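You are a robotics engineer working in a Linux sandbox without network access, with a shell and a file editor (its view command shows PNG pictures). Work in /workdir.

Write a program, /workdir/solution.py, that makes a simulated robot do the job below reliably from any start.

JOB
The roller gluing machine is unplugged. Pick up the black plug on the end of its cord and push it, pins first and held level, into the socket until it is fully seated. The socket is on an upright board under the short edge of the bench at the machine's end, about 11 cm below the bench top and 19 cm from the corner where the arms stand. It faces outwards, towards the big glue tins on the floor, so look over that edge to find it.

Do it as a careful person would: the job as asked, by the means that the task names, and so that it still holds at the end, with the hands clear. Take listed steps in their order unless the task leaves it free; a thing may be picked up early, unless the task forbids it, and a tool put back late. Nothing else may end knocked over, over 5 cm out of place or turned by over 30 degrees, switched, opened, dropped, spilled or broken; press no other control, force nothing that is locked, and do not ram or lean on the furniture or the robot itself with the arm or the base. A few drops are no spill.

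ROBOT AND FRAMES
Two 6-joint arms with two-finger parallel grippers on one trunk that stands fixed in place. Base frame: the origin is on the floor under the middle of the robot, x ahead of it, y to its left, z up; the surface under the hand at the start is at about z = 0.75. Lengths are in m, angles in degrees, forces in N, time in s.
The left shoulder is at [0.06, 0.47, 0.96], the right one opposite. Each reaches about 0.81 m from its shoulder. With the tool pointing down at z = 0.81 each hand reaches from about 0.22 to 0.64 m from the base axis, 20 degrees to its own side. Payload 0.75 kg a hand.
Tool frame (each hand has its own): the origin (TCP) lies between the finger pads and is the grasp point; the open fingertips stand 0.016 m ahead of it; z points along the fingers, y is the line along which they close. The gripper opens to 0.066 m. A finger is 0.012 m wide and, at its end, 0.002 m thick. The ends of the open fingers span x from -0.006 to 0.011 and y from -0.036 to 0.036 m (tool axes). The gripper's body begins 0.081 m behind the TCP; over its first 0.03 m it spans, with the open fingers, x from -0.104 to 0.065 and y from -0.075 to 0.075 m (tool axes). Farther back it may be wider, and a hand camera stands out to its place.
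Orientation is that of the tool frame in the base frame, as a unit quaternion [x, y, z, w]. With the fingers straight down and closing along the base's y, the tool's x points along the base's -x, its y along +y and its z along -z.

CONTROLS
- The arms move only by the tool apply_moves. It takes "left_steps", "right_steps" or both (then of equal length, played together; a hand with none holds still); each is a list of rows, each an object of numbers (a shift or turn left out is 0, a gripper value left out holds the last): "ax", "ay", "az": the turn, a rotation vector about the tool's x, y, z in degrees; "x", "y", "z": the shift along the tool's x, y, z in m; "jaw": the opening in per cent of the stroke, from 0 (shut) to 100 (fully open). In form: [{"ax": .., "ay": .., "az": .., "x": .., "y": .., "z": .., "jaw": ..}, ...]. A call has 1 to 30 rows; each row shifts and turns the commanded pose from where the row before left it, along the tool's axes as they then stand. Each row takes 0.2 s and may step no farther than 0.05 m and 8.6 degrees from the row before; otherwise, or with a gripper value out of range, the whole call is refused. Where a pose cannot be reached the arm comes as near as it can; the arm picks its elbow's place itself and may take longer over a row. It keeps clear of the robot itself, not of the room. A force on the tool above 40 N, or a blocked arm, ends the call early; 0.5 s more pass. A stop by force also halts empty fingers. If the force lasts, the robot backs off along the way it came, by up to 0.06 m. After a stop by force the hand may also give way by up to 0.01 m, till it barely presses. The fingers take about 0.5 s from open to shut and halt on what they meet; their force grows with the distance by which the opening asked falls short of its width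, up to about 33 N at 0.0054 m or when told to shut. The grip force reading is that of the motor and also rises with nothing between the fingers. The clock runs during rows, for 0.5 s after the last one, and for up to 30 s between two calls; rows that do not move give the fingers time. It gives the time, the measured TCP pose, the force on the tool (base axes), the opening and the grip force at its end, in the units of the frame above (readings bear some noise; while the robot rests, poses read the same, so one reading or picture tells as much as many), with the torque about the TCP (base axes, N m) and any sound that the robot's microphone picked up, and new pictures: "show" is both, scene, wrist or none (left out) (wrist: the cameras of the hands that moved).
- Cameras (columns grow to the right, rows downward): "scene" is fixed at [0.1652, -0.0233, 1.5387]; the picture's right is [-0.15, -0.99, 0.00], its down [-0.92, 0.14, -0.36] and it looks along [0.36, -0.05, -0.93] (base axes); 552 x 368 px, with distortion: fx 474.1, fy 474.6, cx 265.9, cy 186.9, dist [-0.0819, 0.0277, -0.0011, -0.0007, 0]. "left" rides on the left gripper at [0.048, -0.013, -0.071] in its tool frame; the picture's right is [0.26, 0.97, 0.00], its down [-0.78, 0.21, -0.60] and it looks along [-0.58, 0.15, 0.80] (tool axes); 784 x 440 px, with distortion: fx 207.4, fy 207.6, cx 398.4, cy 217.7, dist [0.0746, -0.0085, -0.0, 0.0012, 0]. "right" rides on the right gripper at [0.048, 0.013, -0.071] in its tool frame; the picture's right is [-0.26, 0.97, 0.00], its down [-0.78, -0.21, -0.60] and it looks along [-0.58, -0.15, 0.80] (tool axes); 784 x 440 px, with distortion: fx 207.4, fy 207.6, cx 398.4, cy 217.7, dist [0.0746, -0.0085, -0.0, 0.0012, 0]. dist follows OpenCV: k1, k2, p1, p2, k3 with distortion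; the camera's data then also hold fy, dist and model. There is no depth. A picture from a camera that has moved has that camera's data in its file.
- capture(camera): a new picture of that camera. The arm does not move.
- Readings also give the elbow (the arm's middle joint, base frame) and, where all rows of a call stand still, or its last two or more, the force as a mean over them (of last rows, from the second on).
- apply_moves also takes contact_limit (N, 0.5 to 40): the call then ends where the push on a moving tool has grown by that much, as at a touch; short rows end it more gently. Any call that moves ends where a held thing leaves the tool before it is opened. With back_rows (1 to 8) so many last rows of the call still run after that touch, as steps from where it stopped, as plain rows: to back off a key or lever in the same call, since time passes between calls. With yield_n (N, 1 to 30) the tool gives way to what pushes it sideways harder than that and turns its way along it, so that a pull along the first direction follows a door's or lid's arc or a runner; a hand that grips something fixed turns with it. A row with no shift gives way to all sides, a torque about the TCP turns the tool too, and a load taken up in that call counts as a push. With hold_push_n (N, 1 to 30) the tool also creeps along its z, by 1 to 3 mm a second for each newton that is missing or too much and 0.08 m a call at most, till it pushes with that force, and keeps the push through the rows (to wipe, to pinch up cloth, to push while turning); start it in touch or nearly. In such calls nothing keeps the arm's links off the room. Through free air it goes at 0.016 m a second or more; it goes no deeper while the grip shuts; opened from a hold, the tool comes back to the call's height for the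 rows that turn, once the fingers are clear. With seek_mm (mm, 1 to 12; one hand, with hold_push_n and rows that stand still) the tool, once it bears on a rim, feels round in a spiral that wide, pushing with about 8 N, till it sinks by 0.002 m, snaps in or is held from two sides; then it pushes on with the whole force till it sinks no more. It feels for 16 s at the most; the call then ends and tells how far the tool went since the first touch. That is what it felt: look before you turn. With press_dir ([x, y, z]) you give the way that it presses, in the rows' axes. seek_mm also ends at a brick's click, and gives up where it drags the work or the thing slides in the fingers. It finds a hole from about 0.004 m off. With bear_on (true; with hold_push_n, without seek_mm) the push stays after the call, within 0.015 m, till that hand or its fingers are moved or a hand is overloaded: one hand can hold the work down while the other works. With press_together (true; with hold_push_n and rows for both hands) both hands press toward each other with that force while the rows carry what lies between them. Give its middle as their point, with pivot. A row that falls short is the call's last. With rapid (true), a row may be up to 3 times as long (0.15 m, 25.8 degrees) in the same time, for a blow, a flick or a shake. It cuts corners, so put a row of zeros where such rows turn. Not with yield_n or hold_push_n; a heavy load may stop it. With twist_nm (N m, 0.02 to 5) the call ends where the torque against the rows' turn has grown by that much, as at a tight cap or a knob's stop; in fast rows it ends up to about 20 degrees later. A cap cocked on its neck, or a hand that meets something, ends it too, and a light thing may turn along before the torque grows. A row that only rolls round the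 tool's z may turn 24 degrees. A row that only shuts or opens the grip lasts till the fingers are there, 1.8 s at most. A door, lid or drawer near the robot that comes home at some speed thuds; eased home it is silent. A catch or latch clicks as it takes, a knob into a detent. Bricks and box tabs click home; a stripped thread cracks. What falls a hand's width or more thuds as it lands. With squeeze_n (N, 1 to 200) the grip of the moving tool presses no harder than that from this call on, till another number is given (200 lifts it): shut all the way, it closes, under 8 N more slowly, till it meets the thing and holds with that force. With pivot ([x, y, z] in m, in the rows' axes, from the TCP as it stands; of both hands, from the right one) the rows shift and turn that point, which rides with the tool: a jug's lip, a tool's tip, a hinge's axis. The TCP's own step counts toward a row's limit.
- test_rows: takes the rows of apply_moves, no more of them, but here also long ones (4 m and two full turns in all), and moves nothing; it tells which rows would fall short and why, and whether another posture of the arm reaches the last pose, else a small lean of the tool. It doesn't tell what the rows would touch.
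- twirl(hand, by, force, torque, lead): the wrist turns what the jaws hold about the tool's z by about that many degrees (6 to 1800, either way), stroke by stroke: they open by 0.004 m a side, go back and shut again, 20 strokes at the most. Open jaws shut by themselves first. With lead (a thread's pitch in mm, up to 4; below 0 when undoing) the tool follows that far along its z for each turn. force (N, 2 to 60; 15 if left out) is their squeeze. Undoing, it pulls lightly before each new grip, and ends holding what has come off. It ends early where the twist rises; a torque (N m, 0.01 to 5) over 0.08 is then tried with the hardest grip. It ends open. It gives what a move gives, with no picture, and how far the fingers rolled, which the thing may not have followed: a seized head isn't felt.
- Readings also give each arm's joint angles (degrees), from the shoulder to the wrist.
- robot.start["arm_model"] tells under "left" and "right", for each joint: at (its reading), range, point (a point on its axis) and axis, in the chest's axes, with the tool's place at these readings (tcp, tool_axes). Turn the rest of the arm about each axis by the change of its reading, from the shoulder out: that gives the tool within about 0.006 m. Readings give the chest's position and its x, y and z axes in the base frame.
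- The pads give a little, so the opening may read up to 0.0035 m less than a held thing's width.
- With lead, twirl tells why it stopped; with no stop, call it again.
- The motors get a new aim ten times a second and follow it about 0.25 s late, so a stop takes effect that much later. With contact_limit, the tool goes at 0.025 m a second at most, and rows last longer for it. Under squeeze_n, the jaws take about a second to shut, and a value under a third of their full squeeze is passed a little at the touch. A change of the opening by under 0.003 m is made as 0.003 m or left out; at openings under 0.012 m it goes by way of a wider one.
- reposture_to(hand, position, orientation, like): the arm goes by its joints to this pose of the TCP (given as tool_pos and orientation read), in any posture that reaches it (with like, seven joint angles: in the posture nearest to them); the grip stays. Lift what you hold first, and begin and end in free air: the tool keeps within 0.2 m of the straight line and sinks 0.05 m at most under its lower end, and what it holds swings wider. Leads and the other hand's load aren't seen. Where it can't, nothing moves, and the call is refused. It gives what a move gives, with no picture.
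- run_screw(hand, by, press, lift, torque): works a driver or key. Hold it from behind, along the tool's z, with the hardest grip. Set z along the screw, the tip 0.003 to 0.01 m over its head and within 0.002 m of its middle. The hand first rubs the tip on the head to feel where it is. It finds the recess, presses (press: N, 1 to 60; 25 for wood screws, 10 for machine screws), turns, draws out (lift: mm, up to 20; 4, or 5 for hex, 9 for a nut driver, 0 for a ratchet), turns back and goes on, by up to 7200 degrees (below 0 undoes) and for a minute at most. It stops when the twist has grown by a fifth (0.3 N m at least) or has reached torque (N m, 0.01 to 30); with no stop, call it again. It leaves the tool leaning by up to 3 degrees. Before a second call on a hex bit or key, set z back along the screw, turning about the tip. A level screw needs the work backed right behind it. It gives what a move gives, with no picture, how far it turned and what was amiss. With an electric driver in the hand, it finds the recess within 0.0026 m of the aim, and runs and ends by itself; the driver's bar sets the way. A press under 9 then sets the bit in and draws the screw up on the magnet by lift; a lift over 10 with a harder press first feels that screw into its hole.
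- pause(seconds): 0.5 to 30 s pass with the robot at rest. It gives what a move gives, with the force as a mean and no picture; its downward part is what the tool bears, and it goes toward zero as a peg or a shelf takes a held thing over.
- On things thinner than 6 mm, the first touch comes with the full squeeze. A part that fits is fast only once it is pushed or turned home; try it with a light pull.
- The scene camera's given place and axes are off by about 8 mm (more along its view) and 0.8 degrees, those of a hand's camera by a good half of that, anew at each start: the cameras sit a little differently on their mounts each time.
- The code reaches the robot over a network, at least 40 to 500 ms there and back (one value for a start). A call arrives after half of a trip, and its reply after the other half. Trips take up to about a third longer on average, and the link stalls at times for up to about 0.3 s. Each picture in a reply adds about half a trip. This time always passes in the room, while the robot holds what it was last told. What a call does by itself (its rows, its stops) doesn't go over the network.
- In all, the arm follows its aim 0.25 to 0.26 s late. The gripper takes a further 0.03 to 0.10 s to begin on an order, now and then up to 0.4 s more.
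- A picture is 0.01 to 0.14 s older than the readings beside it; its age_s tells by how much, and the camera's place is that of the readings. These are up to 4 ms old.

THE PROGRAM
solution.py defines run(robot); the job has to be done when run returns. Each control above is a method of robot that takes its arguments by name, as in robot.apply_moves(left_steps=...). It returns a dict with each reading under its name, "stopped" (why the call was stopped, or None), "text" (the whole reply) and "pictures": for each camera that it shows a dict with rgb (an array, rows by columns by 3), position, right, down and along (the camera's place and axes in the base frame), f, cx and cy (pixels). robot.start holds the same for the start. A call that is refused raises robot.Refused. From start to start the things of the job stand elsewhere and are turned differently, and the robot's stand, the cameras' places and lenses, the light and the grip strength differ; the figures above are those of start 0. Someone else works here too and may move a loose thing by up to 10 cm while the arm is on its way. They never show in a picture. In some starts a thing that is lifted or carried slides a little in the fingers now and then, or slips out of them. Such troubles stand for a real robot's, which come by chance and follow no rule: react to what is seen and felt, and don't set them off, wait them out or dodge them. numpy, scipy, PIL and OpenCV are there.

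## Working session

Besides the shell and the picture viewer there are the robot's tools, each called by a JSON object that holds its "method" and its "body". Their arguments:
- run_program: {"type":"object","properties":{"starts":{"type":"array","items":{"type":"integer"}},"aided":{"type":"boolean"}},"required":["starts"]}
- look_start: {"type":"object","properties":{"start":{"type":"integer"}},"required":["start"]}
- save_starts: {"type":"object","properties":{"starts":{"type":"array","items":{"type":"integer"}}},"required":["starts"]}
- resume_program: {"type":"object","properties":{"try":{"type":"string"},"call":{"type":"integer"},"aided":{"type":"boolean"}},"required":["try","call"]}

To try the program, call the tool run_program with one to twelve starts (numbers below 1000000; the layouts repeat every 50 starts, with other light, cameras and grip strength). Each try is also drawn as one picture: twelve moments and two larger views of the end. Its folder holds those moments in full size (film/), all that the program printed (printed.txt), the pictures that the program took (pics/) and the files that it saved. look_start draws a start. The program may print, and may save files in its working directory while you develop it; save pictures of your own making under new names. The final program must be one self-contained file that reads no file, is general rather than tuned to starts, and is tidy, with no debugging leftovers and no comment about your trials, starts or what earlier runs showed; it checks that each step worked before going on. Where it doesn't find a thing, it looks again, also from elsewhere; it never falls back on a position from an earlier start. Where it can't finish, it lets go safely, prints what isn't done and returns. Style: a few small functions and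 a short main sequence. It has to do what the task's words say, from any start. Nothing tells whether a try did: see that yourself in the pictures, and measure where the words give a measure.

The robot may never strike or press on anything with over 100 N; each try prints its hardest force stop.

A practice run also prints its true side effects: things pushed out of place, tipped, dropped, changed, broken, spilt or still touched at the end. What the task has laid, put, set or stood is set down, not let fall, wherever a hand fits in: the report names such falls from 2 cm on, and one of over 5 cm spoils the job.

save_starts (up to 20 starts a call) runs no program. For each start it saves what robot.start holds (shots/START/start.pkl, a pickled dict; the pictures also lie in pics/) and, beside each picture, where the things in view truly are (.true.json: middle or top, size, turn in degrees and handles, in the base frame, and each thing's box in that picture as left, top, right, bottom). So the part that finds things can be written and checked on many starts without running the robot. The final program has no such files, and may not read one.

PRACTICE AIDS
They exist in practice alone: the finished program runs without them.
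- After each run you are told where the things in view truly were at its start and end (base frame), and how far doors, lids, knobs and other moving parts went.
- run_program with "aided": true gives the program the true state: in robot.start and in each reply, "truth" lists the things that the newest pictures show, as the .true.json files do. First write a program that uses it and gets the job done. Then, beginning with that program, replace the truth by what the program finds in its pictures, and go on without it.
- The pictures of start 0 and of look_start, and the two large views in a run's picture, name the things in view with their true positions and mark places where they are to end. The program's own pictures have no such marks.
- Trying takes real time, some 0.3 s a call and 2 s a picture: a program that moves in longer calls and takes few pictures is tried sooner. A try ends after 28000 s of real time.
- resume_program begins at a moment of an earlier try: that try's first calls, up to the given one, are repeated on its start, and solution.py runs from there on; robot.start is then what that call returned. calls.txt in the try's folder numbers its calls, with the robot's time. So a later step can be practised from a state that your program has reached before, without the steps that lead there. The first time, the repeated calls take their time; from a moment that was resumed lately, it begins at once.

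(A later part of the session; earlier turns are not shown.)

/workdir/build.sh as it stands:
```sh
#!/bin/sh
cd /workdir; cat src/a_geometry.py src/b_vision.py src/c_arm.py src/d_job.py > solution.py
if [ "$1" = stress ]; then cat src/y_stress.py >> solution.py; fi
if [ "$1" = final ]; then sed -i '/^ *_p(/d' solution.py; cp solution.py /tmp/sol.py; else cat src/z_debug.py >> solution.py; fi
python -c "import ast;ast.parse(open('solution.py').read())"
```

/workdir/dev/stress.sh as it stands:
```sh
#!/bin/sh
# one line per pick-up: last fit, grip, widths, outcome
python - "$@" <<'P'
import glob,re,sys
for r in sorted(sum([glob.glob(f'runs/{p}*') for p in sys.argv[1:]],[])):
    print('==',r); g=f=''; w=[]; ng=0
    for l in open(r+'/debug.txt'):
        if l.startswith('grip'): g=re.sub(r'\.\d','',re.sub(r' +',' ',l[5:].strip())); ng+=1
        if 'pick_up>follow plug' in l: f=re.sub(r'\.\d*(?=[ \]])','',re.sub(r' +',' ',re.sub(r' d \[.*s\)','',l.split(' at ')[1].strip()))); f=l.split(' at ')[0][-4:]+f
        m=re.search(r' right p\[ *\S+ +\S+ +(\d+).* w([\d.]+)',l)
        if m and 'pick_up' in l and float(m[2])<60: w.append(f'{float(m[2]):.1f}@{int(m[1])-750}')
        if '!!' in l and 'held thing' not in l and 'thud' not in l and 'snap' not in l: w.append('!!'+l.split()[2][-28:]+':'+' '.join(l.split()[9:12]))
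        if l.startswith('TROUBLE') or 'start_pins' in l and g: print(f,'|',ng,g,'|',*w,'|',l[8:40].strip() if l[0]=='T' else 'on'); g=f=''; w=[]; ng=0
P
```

```bash
cd /workdir && sh dev/stress.sh 052 | cut -c1-230; cp -r src src_052; ./build.sh; grep -c PRACTICE solution.py
```

```text
== runs/052_start15
0.86[379 -41 778] [ 7 25 1] T[377 -32 769] y8 t27 | 1 lean 20 side -0 flip 1 [ 52 44 75 2 54 132] [ 40 33 88 23 51 -78] True | 34.9@37 34.9@74 34.9@76 35.3@78 35.3@79 | test: right lets go
0.84[386 -75 777] [ 75 22 -43 ] T[381 -61 771] y55 t49 | 1 lean 45 side 25 flip 1 [ 59 36 97 -38 34 115] [ 33 30 108 77 38 -142] True | 41.4@35 41.4@71 41.4@77 41.4@76 41.4@76 | test: left lets go
0.86[406 -58 780] [115 2 0] T[403 -53 771] y116 t3 | 1 lean 20 side -0 flip 1 [ 53 39 87 -14 37 38] [ 40 33 88 23 51 -78] True | 34.9@36 34.9@72 34.9@77 34.9@78 34.9@77 | test: left lets go
0.83[387 -80 780] [124 -6 1] T[384 -73 771] y125 t7 | 2 lean 20 side -0 flip 1 [ 55 31 110. -64 14 80] [ 40 33 88 23 51 -78] True | 34.9@37 25.9@73 0.0@74 | the plug left the right hand
0.86[381 -65 780] [116 -2 1 ] T[378 -58 771] y117 t2 | 1 lean 20 side -0 flip 1 [ 56 35 96 -22 31 47. ] [ 40 33 88 23 51 -78] True | 35.3@36 35.3@69 34.9@74 34.9@75 34.9@75 | test: left lets go
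0.80[376 -25 778] [118 26 0] T[370 -23 769] y118 t27 | 1 lean 20 side -0 flip 1 [54 51 61 -0 67 27] [ 40 33 88 23 51 -78] True | 34.9@36 34.9@60 34.9@74 34.9@77 34.9@79 | test: right lets go
0.87[374 -44 775] [ 78 10 -58] T[373 -32 770] y62 t60 | 1 lean 15 side 70 flip 1 [58 58 49 -9 86 68] [ 58 18. 130 -140 23. 85] True | 24.1@35 24.1@72 24.1@93 24.1@93 24.1@98 | test: left lets go
== runs/052_start20
0.84[307 -87 778] [-87 25 -1] T[310 -77 769] y-84 t30 | 1 lean 20 side -0 flip 1 [ 54 36 91 3 55 -132] [ 44 29 95 24. 46 -75] True | 35.0@38 35.0@77 35.0@77 35.0@76 35.0@76 | test: right lets go
0.85[ 309 -104 778] [-98 25 -1] T[312 -95 769] y-95 t30 | 1 lean 20 side -0 flip 1 [ 56 33 98 -6 48 -109] [ 44 29 95 24. 46 -75] True | 35.0@37 36.6@72 0.0@74 | the plug left the right hand
0.87[ 301 -106 778] [-101 26 -1] T[303 -98 769] y-99 t30 | 1 lean 20 side -0 flip 1 [ 58 31 101 -7 45 -104] [ 44 29 95 24. 46 -75] True | 35.0@36 35.0@71 35.0@76 35.0@75 35.0@76 | test: left lets go
0.80[429 -76 777] [-72 26 24] T[430 -62 771] y-56 t39 | 2 lean 20 side -25 flip 1 [ 49 47 70 -9 59 -141] [ 41 38 81 27 68 -72] True | 41.0@36 41.0@67 0.0@77 | the plug left the right hand
0.82[410 -80 778] [-91 25 26] T[413 -67 771] y-74 t40 | 1 lean 20 side -25 flip 1 [ 47 41 82 -1 47 -133] [ 41 38 81 27 68 -72] True | 40.6@36 40.6@69 40.6@76 40.8@77 40.8@74 | test: left lets go
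0.83[379 -71 779] [-87 26 14] T[381 -60 770] y-76 t34 | 1 lean 20 side -0 flip 1 [ 51 37 91 -4 38 -128] [ 44 29 95 24. 46 -75] True | 35.0@35 35.0@67 35.0@72 35.0@74 35.0@76 | test: right lets go
0.81[377 -75 780] [-90 27 15] T[380 -66 770] y-79 t35 | 1 lean 30 side -12 flip 1 [ 46 39 86 12 49. -146] [ 39 32 94 38 53 -87] True | 37.6@37 37.6@68 37.6@73 37.6@76 37.6@76 | test: left lets go
== runs/052_start3
 | 0  | | test: left lets go
0.74[460 -73 770] [-60 -47 -3] T[453 -75 766] y-60 t45 | 1 lean -60 side -0 flip -1 [45 47 72 -3 46 14] [52 35 90 -8 41. 28] False | 35.1@23 35.3@48 35.0@48 35.0@51 35.0@54 | the plug had to be put within be
 | 0  | | test: left lets go
 | 0  | | test: left lets go
 | 0  | | test: left lets go
0.75[474 -65 772 ] [-55 -47 -2] T[467 -66 766] y-56 t45 | 1 lean -45 side -0 flip -1 [43 59 50 3 63 -5] [50 42 74 0. 63. 20] False | 35.1@24 35.1@62 35.1@56 35.1@58 35.1@58 | the plug had to be put within be
 | 0  | | test: left lets go
== runs/052_start9
0.73[ 523 -137 781] [-85 4 -2] T[ 523 -135 771] y-85 t6 | 1 lean -0 side -0 flip -1 [34 58 46. 1 75 27] [ 40 32 88 0. 58 105] True | 35.2@41 35.2@73 35.2@75 35.2@77 35.2@78 | test: right lets go
0.87[ 456 -151 781] [-121 10 -0] T[ 458 -151 771] y-122 t12 | 1 lean 20 side -0 flip 1 [ 35 47 69 8 68 -115] [ 32 31 93 24 55 -96] True | 35.1@40 35.1@77 35.1@77 35.1@77 35.1@79 | test: right lets go
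0.87[ 438 -151 781] [-128 10 -0] T[ 440 -152 771] y-129 t13 | 1 lean 20 side -0 flip 1 [ 36 43 76 8 63 -107. ] [ 32 31 93 24 55 -96] True | 35.1@39 35.1@72 35.1@74 35.1@76 35.1@76 | test: left lets go
0.87[ 450 -152 781] [-126 11 -0] T[ 452 -153 771] y-127 t13 | 1 lean 20 side -0 flip 1 [ 35 45 73 7 65 -109] [ 32 31 93 24 55 -96] True | 35.1@41 35.1@77 35.1@75 35.1@78 35.1@78 | test: right lets go
0.86[ 512 -152 782] [-101 7 0] T[ 514 -152 771] y-102 t9 | 1 lean 20 side -0 flip 1 [ 31 64 35 9 91. -137. ] [ 32 31 93 24 55 -96] True | 35.0@41 35.0@75 35.1@76 35.1@79 35.1@79 | test: left lets go
0.87[ 423 -154 781] [-133 11 -0] T[ 426 -155 771] y-134 t13 | 1 lean 20 side -0 flip 1 [ 35 41 82 12 60 -107] [ 32 31 93 24 55 -96] True | 35.0@39 35.0@69 35.1@71 35.1@74 35.1@76 | test: right lets go
0.87[ 433 -152 781] [-131 11 -0] T[ 436 -153 771] y-132 t13 | 2 lean 20 side -0 flip 1 [ 36 42 79 10. 62 -107] [ 32 31 93 24 55 -96] True | 35.0@38 35.0@76 35.0@78 35.0@78 35.0@77 | test: left lets go
0
```

{"method": "run_program", "body": {"starts": [84,134,80,83,87,59,129,70,81,82]}}

```text
start 84: the program ran to its end; ended at 225 s after 116 calls; force stops 0; side effects: none; picture: runs/053_start84/film.png
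truly, at the start (base frame, m): roller gluing machine plug middle [0.436, -0.042, 0.771], turned -11.0 degrees; socket middle [0.48, -0.002, 0.64], turned -180.0 degrees; wooden mallet middle [0.744, -0.316, 0.804], turned 151.0 degrees
truly, at the end (base frame, m): roller gluing machine plug middle [0.48, 0.012, 0.64], turned 0.0 degrees; socket middle [0.48, -0.002, 0.64], turned -180.0 degrees; tangle of rubber bands middle [0.665, -0.12, 0.769], turned 105.0 degrees; roller gluing machine cord middle [0.683, -0.009, 0.557]; tangle of rubber bands middle [0.723, -0.105, 0.769], turned 105.0 degrees; white work tray middle [0.615, -0.385, 0.765], turned 90.0 degrees; batch card middle [0.602, -0.57, 0.759], turned 99.0 degrees; glued block of batch cards middle [0.598, -0.575, 0.755], turned 92.0 degrees; tangle of rubber bands middle [0.687, -0.204, 0.769], turned 105.0 degrees; wooden mallet middle [0.744, -0.316, 0.804], turned 151.0 degrees; rubber band tin middle [0.716, -0.195, 0.769], turned 105.0 degrees; tangle of rubber bands middle [0.745, -0.187, 0.769], turned 105.0 degrees
Once more: the plug is not where it should be.
The plug is seated in the socket.

start 134: the program ran to its end; ended at 232 s after 107 calls; force stops 0; side effects: none; picture: runs/053_start134/film.png
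truly, at the start (base frame, m): roller gluing machine plug middle [0.436, -0.042, 0.771], turned -11.0 degrees; socket middle [0.48, -0.002, 0.64], turned -180.0 degrees; wooden mallet middle [0.744, -0.316, 0.804], turned 151.0 degrees; roller gluing machine cord middle [0.61, -0.002, 0.65]; tangle of rubber bands middle [0.665, -0.12, 0.769], turned 105.0 degrees
truly, at the end (base frame, m): roller gluing machine plug middle [0.48, 0.012, 0.64], turned 0.0 degrees; socket middle [0.48, -0.002, 0.64], turned -180.0 degrees; tangle of rubber bands middle [0.665, -0.12, 0.769], turned 105.0 degrees; roller gluing machine cord middle [0.68, -0.012, 0.556]; tangle of rubber bands middle [0.723, -0.105, 0.769], turned 105.0 degrees; white work tray middle [0.615, -0.385, 0.765], turned 90.0 degrees; batch card middle [0.602, -0.57, 0.759], turned 99.0 degrees; glued block of batch cards middle [0.598, -0.575, 0.755], turned 92.0 degrees; tangle of rubber bands middle [0.687, -0.204, 0.769], turned 105.0 degrees; wooden mallet middle [0.744, -0.316, 0.804], turned 151.0 degrees; rubber band tin middle [0.716, -0.195, 0.769], turned 105.0 degrees; tangle of rubber bands middle [0.745, -0.187, 0.769], turned 105.0 degrees
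Once more: the plug had to be put within better reach.
The plug is seated in the socket.

start 80: the program ran to its end; ended at 132 s after 76 calls; force stops 0; side effects: none; picture: runs/053_start80/film.png
truly, at the start (base frame, m): roller gluing machine plug middle [0.395, -0.012, 0.766], turned -153.0 degrees; socket middle [0.48, -0.002, 0.64], turned -180.0 degrees; wooden mallet middle [0.744, -0.316, 0.804], turned 151.0 degrees; tangle of rubber bands middle [0.665, -0.12, 0.769], turned 105.0 degrees; tangle of rubber bands middle [0.687, -0.204, 0.769], turned 105.0 degrees; white work tray middle [0.615, -0.385, 0.765], turned 90.0 degrees; rubber band tin middle [0.716, -0.195, 0.769], turned 105.0 degrees; tangle of rubber bands middle [0.723, -0.105, 0.769], turned 105.0 degrees; tangle of rubber bands middle [0.745, -0.187, 0.769], turned 105.0 degrees
truly, at the end (base frame, m): roller gluing machine plug middle [0.48, 0.012, 0.64], turned 0.0 degrees; socket middle [0.48, -0.002, 0.64], turned -180.0 degrees; roller gluing machine cord middle [0.67, 0.002, 0.575]; tangle of rubber bands middle [0.665, -0.12, 0.769], turned 105.0 degrees; tangle of rubber bands middle [0.723, -0.105, 0.769], turned 105.0 degrees; white work tray middle [0.615, -0.385, 0.765], turned 90.0 degrees; batch card middle [0.602, -0.57, 0.759], turned 99.0 degrees; glued block of batch cards middle [0.598, -0.575, 0.755], turned 92.0 degrees; tangle of rubber bands middle [0.687, -0.204, 0.769], turned 105.0 degrees; wooden mallet middle [0.744, -0.316, 0.804], turned 151.0 degrees; rubber band tin middle [0.716, -0.195, 0.769], turned 105.0 degrees; rubber stamp middle [0.595, -0.7, 0.79], turned 90.0 degrees; tangle of rubber bands middle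 [0.745, -0.187, 0.769], turned 105.0 degrees
The plug is seated in the socket.

start 83: the program ran to its end; ended at 174 s after 94 calls; force stops 0; side effects: none; picture: runs/053_start83/film.png
truly, at the start (base frame, m): roller gluing machine plug middle [0.407, -0.079, 0.771], turned 175.0 degrees; socket middle [0.53, -0.002, 0.64], turned -180.0 degrees; wooden mallet middle [0.794, -0.316, 0.804], turned 151.0 degrees; roller gluing machine cord middle [0.641, 0.008, 0.624]; tangle of rubber bands middle [0.715, -0.12, 0.769], turned 105.0 degrees
truly, at the end (base frame, m): roller gluing machine plug middle [0.53, 0.012, 0.64], turned 0.0 degrees; socket middle [0.53, -0.002, 0.64], turned -180.0 degrees; roller gluing machine cord middle [0.727, -0.015, 0.568]; tangle of rubber bands middle [0.715, -0.12, 0.769], turned 105.0 degrees; tangle of rubber bands middle [0.773, -0.105, 0.769], turned 105.0 degrees; tangle of rubber bands middle [0.737, -0.204, 0.769], turned 105.0 degrees; white work tray middle [0.665, -0.385, 0.765], turned 90.0 degrees; batch card middle [0.652, -0.57, 0.759], turned 99.0 degrees; glued block of batch cards middle [0.648, -0.575, 0.755], turned 92.0 degrees; rubber band tin middle [0.766, -0.195, 0.769], turned 105.0 degrees; tangle of rubber bands middle [0.795, -0.187, 0.769], turned 105.0 degrees; wooden mallet middle [0.794, -0.316, 0.804], turned 151.0 degrees
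The plug is seated in the socket.

start 87: the program ran to its end; ended at 266 s after 124 calls; force stops 0; side effects: none; picture: runs/053_start87/film.png
truly, at the start (base frame, m): roller gluing machine plug middle [0.582, -0.006, 0.771], turned 119.0 degrees; socket middle [0.53, 0.048, 0.64], turned -180.0 degrees; wooden mallet middle [0.794, -0.266, 0.804], turned 151.0 degrees; white work tray middle [0.665, -0.335, 0.765], turned 90.0 degrees; tangle of rubber bands middle [0.715, -0.07, 0.769], turned 105.0 degrees; tangle of rubber bands middle [0.737, -0.154, 0.769], turned 105.0 degrees; tangle of rubber bands middle [0.759, -0.235, 0.769], turned 105.0 degrees; rubber band tin middle [0.766, -0.145, 0.769], turned 105.0 degrees
truly, at the end (base frame, m): roller gluing machine plug middle [0.53, 0.062, 0.64], turned 0.0 degrees; socket middle [0.53, 0.048, 0.64], turned -180.0 degrees; tangle of rubber bands middle [0.715, -0.07, 0.769], turned 105.0 degrees; roller gluing machine cord middle [0.755, 0.035, 0.572]; tangle of rubber bands middle [0.737, -0.154, 0.769], turned 105.0 degrees; batch card middle [0.652, -0.52, 0.759], turned 99.0 degrees; glued block of batch cards middle [0.648, -0.525, 0.755], turned 92.0 degrees; rubber band tin middle [0.766, -0.145, 0.769], turned 105.0 degrees; tangle of rubber bands middle [0.795, -0.137, 0.769], turned 105.0 degrees; white work tray middle [0.665, -0.335, 0.765], turned 90.0 degrees; rubber stamp middle [0.645, -0.65, 0.79], turned 90.0 degrees; wooden mallet middle [0.794, -0.266, 0.804], turned 151.0 degrees
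Once more: the plug is not where it was.
Once more: the plug is not where it was.
The plug is seated in the socket.

start 59: the program ran to its end; ended at 277 s after 150 calls; force stops 0; side effects: none; picture: runs/053_start59/film.png
truly, at the start (base frame, m): roller gluing machine plug middle [0.523, -0.135, 0.771], turned -85.0 degrees; socket middle [0.53, -0.052, 0.64], turned -180.0 degrees; wooden mallet middle [0.795, -0.366, 0.804], turned 151.0 degrees; tangle of rubber bands middle [0.715, -0.17, 0.769], turned 105.0 degrees; tangle of rubber bands middle [0.738, -0.253, 0.769], turned 105.0 degrees; white work tray middle [0.665, -0.435, 0.765], turned 90.0 degrees
truly, at the end (base frame, m): roller gluing machine plug middle [0.53, -0.038, 0.64], turned 2.0 degrees; socket middle [0.53, -0.052, 0.64], turned -180.0 degrees; roller gluing machine cord middle [0.672, -0.024, 0.67]; tangle of rubber bands middle [0.715, -0.17, 0.769], turned 105.0 degrees; white work tray middle [0.665, -0.435, 0.765], turned 90.0 degrees; rubber band tin middle [0.766, -0.244, 0.769], turned 105.0 degrees; wooden mallet middle [0.795, -0.366, 0.804], turned 151.0 degrees; batch card middle [0.652, -0.62, 0.759], turned 99.0 degrees; glued block of batch cards middle [0.648, -0.625, 0.755], turned 92.0 degrees
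The plug is seated in the socket.

start 129: the program ran to its end; ended at 213 s after 116 calls; force stops 3, the hardest at 40 N; side effects: none; picture: runs/053_start129/film.png
truly, at the start (base frame, m): roller gluing machine plug middle [0.557, -0.243, 0.771], turned 115.0 degrees; socket middle [0.53, -0.052, 0.64], turned -180.0 degrees; wooden mallet middle [0.794, -0.366, 0.804], turned 151.0 degrees; white work tray middle [0.665, -0.435, 0.765], turned 90.0 degrees; tangle of rubber bands middle [0.737, -0.254, 0.769], turned 105.0 degrees; tangle of rubber bands middle [0.715, -0.17, 0.769], turned 105.0 degrees; tangle of rubber bands middle [0.759, -0.335, 0.769], turned 105.0 degrees; rubber band tin middle [0.766, -0.245, 0.769], turned 105.0 degrees; tangle of rubber bands middle [0.795, -0.237, 0.769], turned 105.0 degrees; tangle of rubber bands middle [0.773, -0.155, 0.769], turned 105.0 degrees; glue pot lid middle [0.82, -0.459, 0.834], turned 90.0 degrees; tangle of rubber bands middle [0.817, -0.319, 0.769], turned 105.0 degrees; glued block of batch cards middle [0.648, -0.625, 0.755], turned 92.0 degrees; yellow pull ring middle [0.771, -0.509, 0.752], turned 98.0 degrees; yellow glue pot middle [0.82, -0.459, 0.793], turned 90.0 degrees
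truly, at the end (base frame, m): roller gluing machine plug middle [0.53, -0.038, 0.64], turned 1.0 degrees; socket middle [0.53, -0.052, 0.64], turned -180.0 degrees; roller gluing machine cord middle [0.752, -0.035, 0.577]; tangle of rubber bands middle [0.715, -0.17, 0.769], turned 105.0 degrees; tangle of rubber bands middle [0.773, -0.155, 0.769], turned 105.0 degrees; tangle of rubber bands middle [0.737, -0.254, 0.769], turned 105.0 degrees; white work tray middle [0.665, -0.435, 0.765], turned 90.0 degrees; rubber band tin middle [0.766, -0.245, 0.769], turned 105.0 degrees; wooden mallet middle [0.794, -0.366, 0.804], turned 151.0 degrees; tangle of rubber bands middle [0.795, -0.237, 0.769], turned 105.0 degrees; batch card middle [0.652, -0.62, 0.759], turned 99.0 degrees; glued block of batch cards middle [0.648, -0.625, 0.755], turned 92.0 degrees
The plug is seated in the socket.

start 70: the program ran to its end; ended at 1103 s after 392 calls; force stops 2, the hardest at 62 N; side effects: none; picture: runs/053_start70/film.png
truly, at the start (base frame, m): roller gluing machine plug middle [0.31, -0.077, 0.769], turned -84.0 degrees; socket middle [0.43, -0.002, 0.64], turned -180.0 degrees; wooden mallet middle [0.694, -0.316, 0.804], turned 151.0 degrees; tangle of rubber bands middle [0.637, -0.204, 0.769], turned 105.0 degrees; tangle of rubber bands middle [0.615, -0.12, 0.769], turned 105.0 degrees; white work tray middle [0.565, -0.385, 0.765], turned 90.0 degrees; tangle of rubber bands middle [0.659, -0.285, 0.769], turned 105.0 degrees; rubber band tin middle [0.666, -0.195, 0.769], turned 105.0 degrees; tangle of rubber bands middle [0.695, -0.187, 0.769], turned 105.0 degrees; tangle of rubber bands middle [0.673, -0.105, 0.769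], turned 105.0 degrees; tangle of rubber bands middle [0.717, -0.269, 0.769], turned 105.0 degrees; glue pot lid middle [0.72, -0.409, 0.834], turned 90.0 degrees; roller gluing machine cord middle [0.501, -0.002, 0.67]; yellow glue pot middle [0.72, -0.409, 0.793], turned 90.0 degrees; yellow pull ring middle [0.671, -0.459, 0.752], turned 98.0 degrees; leather strip middle [0.768, -0.202, 0.751], turned 110.0 degrees
truly, at the end (base frame, m): roller gluing machine plug middle [0.359, -0.075, 0.775], turned -90.0 degrees; socket middle [0.43, -0.002, 0.64], turned -180.0 degrees; white work tray middle [0.565, -0.385, 0.765], turned 90.0 degrees; batch card middle [0.552, -0.57, 0.759], turned 99.0 degrees; glued block of batch cards middle [0.548, -0.575, 0.755], turned 92.0 degrees; wooden mallet middle [0.694, -0.316, 0.804], turned 151.0 degrees; yellow pull ring middle [0.671, -0.459, 0.752], turned 98.0 degrees; glue pot lid middle [0.72, -0.409, 0.834], turned 90.0 degrees; tangle of rubber bands middle [0.659, -0.285, 0.769], turned 105.0 degrees; tally sheet middle [0.687, -0.557, 0.764], its own corners [[0.772, -0.627, 0.763], [0.781, -0.5, 0.764], [0.602, -0.487, 0.764], [0.593, -0.615, 0.763]], 100% lying open
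Once more: the boot was not gripped.
Once more: the plug sits askew in the left hand.
Once more: the plug was not carried.
Once more: the plug is not where it was.
Once more: the plug is not where it was.
Once more: the plug is not where it was.
Once more: the plug is not where it was.
Once more: the plug is not where it was.
The plug is not seated: the plug is not where it was.

start 81: the program ran to its end; ended at 147 s after 76 calls; force stops 0; side effects: none; picture: runs/053_start81/film.png
truly, at the start (base frame, m): roller gluing machine plug middle [0.419, -0.185, 0.771], turned 162.0 degrees; socket middle [0.48, -0.052, 0.64], turned -180.0 degrees; wooden mallet middle [0.744, -0.366, 0.804], turned 151.0 degrees; white work tray middle [0.615, -0.435, 0.765], turned 90.0 degrees; tangle of rubber bands middle [0.687, -0.254, 0.769], turned 105.0 degrees; tangle of rubber bands middle [0.665, -0.17, 0.769], turned 105.0 degrees; tangle of rubber bands middle [0.709, -0.335, 0.769], turned 105.0 degrees; rubber band tin middle [0.716, -0.245, 0.769], turned 105.0 degrees; tangle of rubber bands middle [0.745, -0.237, 0.769], turned 105.0 degrees; tangle of rubber bands middle [0.723, -0.155, 0.769], turned 105.0 degrees; roller gluing machine cord middle [0.62, -0.047, 0.638]; glue pot lid middle [0.77, -0.459, 0.834], turned 90.0 degrees; tangle of rubber bands middle [0.767, -0.319, 0.769], turned 105.0 degrees
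truly, at the end (base frame, m): roller gluing machine plug middle [0.48, -0.038, 0.64], turned 0.0 degrees; socket middle [0.48, -0.052, 0.64], turned -180.0 degrees; tangle of rubber bands middle [0.665, -0.17, 0.769], turned 105.0 degrees; roller gluing machine cord middle [0.695, -0.063, 0.573]; tangle of rubber bands middle [0.723, -0.155, 0.769], turned 105.0 degrees; white work tray middle [0.615, -0.435, 0.765], turned 90.0 degrees; wooden mallet middle [0.744, -0.366, 0.804], turned 151.0 degrees; batch card middle [0.602, -0.62, 0.759], turned 99.0 degrees; glued block of batch cards middle [0.598, -0.625, 0.755], turned 92.0 degrees; tangle of rubber bands middle [0.687, -0.254, 0.769], turned 105.0 degrees; rubber band tin middle [0.716, -0.245, 0.769], turned 105.0 degrees; tangle of rubber bands middle [0.745, -0.237, 0.769], turned 105.0 degrees
The plug is seated in the socket.

start 82: the program ran to its end; ended at 139 s after 75 calls; force stops 0; side effects: none; picture: runs/053_start82/film.png
truly, at the start (base frame, m): roller gluing machine plug middle [0.5, -0.162, 0.771], turned 171.0 degrees; socket middle [0.53, -0.002, 0.64], turned -180.0 degrees; wooden mallet middle [0.794, -0.316, 0.804], turned 151.0 degrees; white work tray middle [0.665, -0.385, 0.765], turned 90.0 degrees
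truly, at the end (base frame, m): roller gluing machine plug middle [0.53, 0.012, 0.64], turned 0.0 degrees; socket middle [0.53, -0.002, 0.64], turned -180.0 degrees; tangle of rubber bands middle [0.715, -0.12, 0.769], turned 105.0 degrees; roller gluing machine cord middle [0.747, -0.008, 0.576]; tangle of rubber bands middle [0.773, -0.105, 0.769], turned 105.0 degrees; rubber band tin middle [0.766, -0.195, 0.769], turned 105.0 degrees; white work tray middle [0.665, -0.385, 0.765], turned 90.0 degrees; batch card middle [0.652, -0.57, 0.759], turned 99.0 degrees; glued block of batch cards middle [0.648, -0.575, 0.755], turned 92.0 degrees; wooden mallet middle [0.794, -0.316, 0.804], turned 151.0 degrees
The plug is seated in the socket.
```

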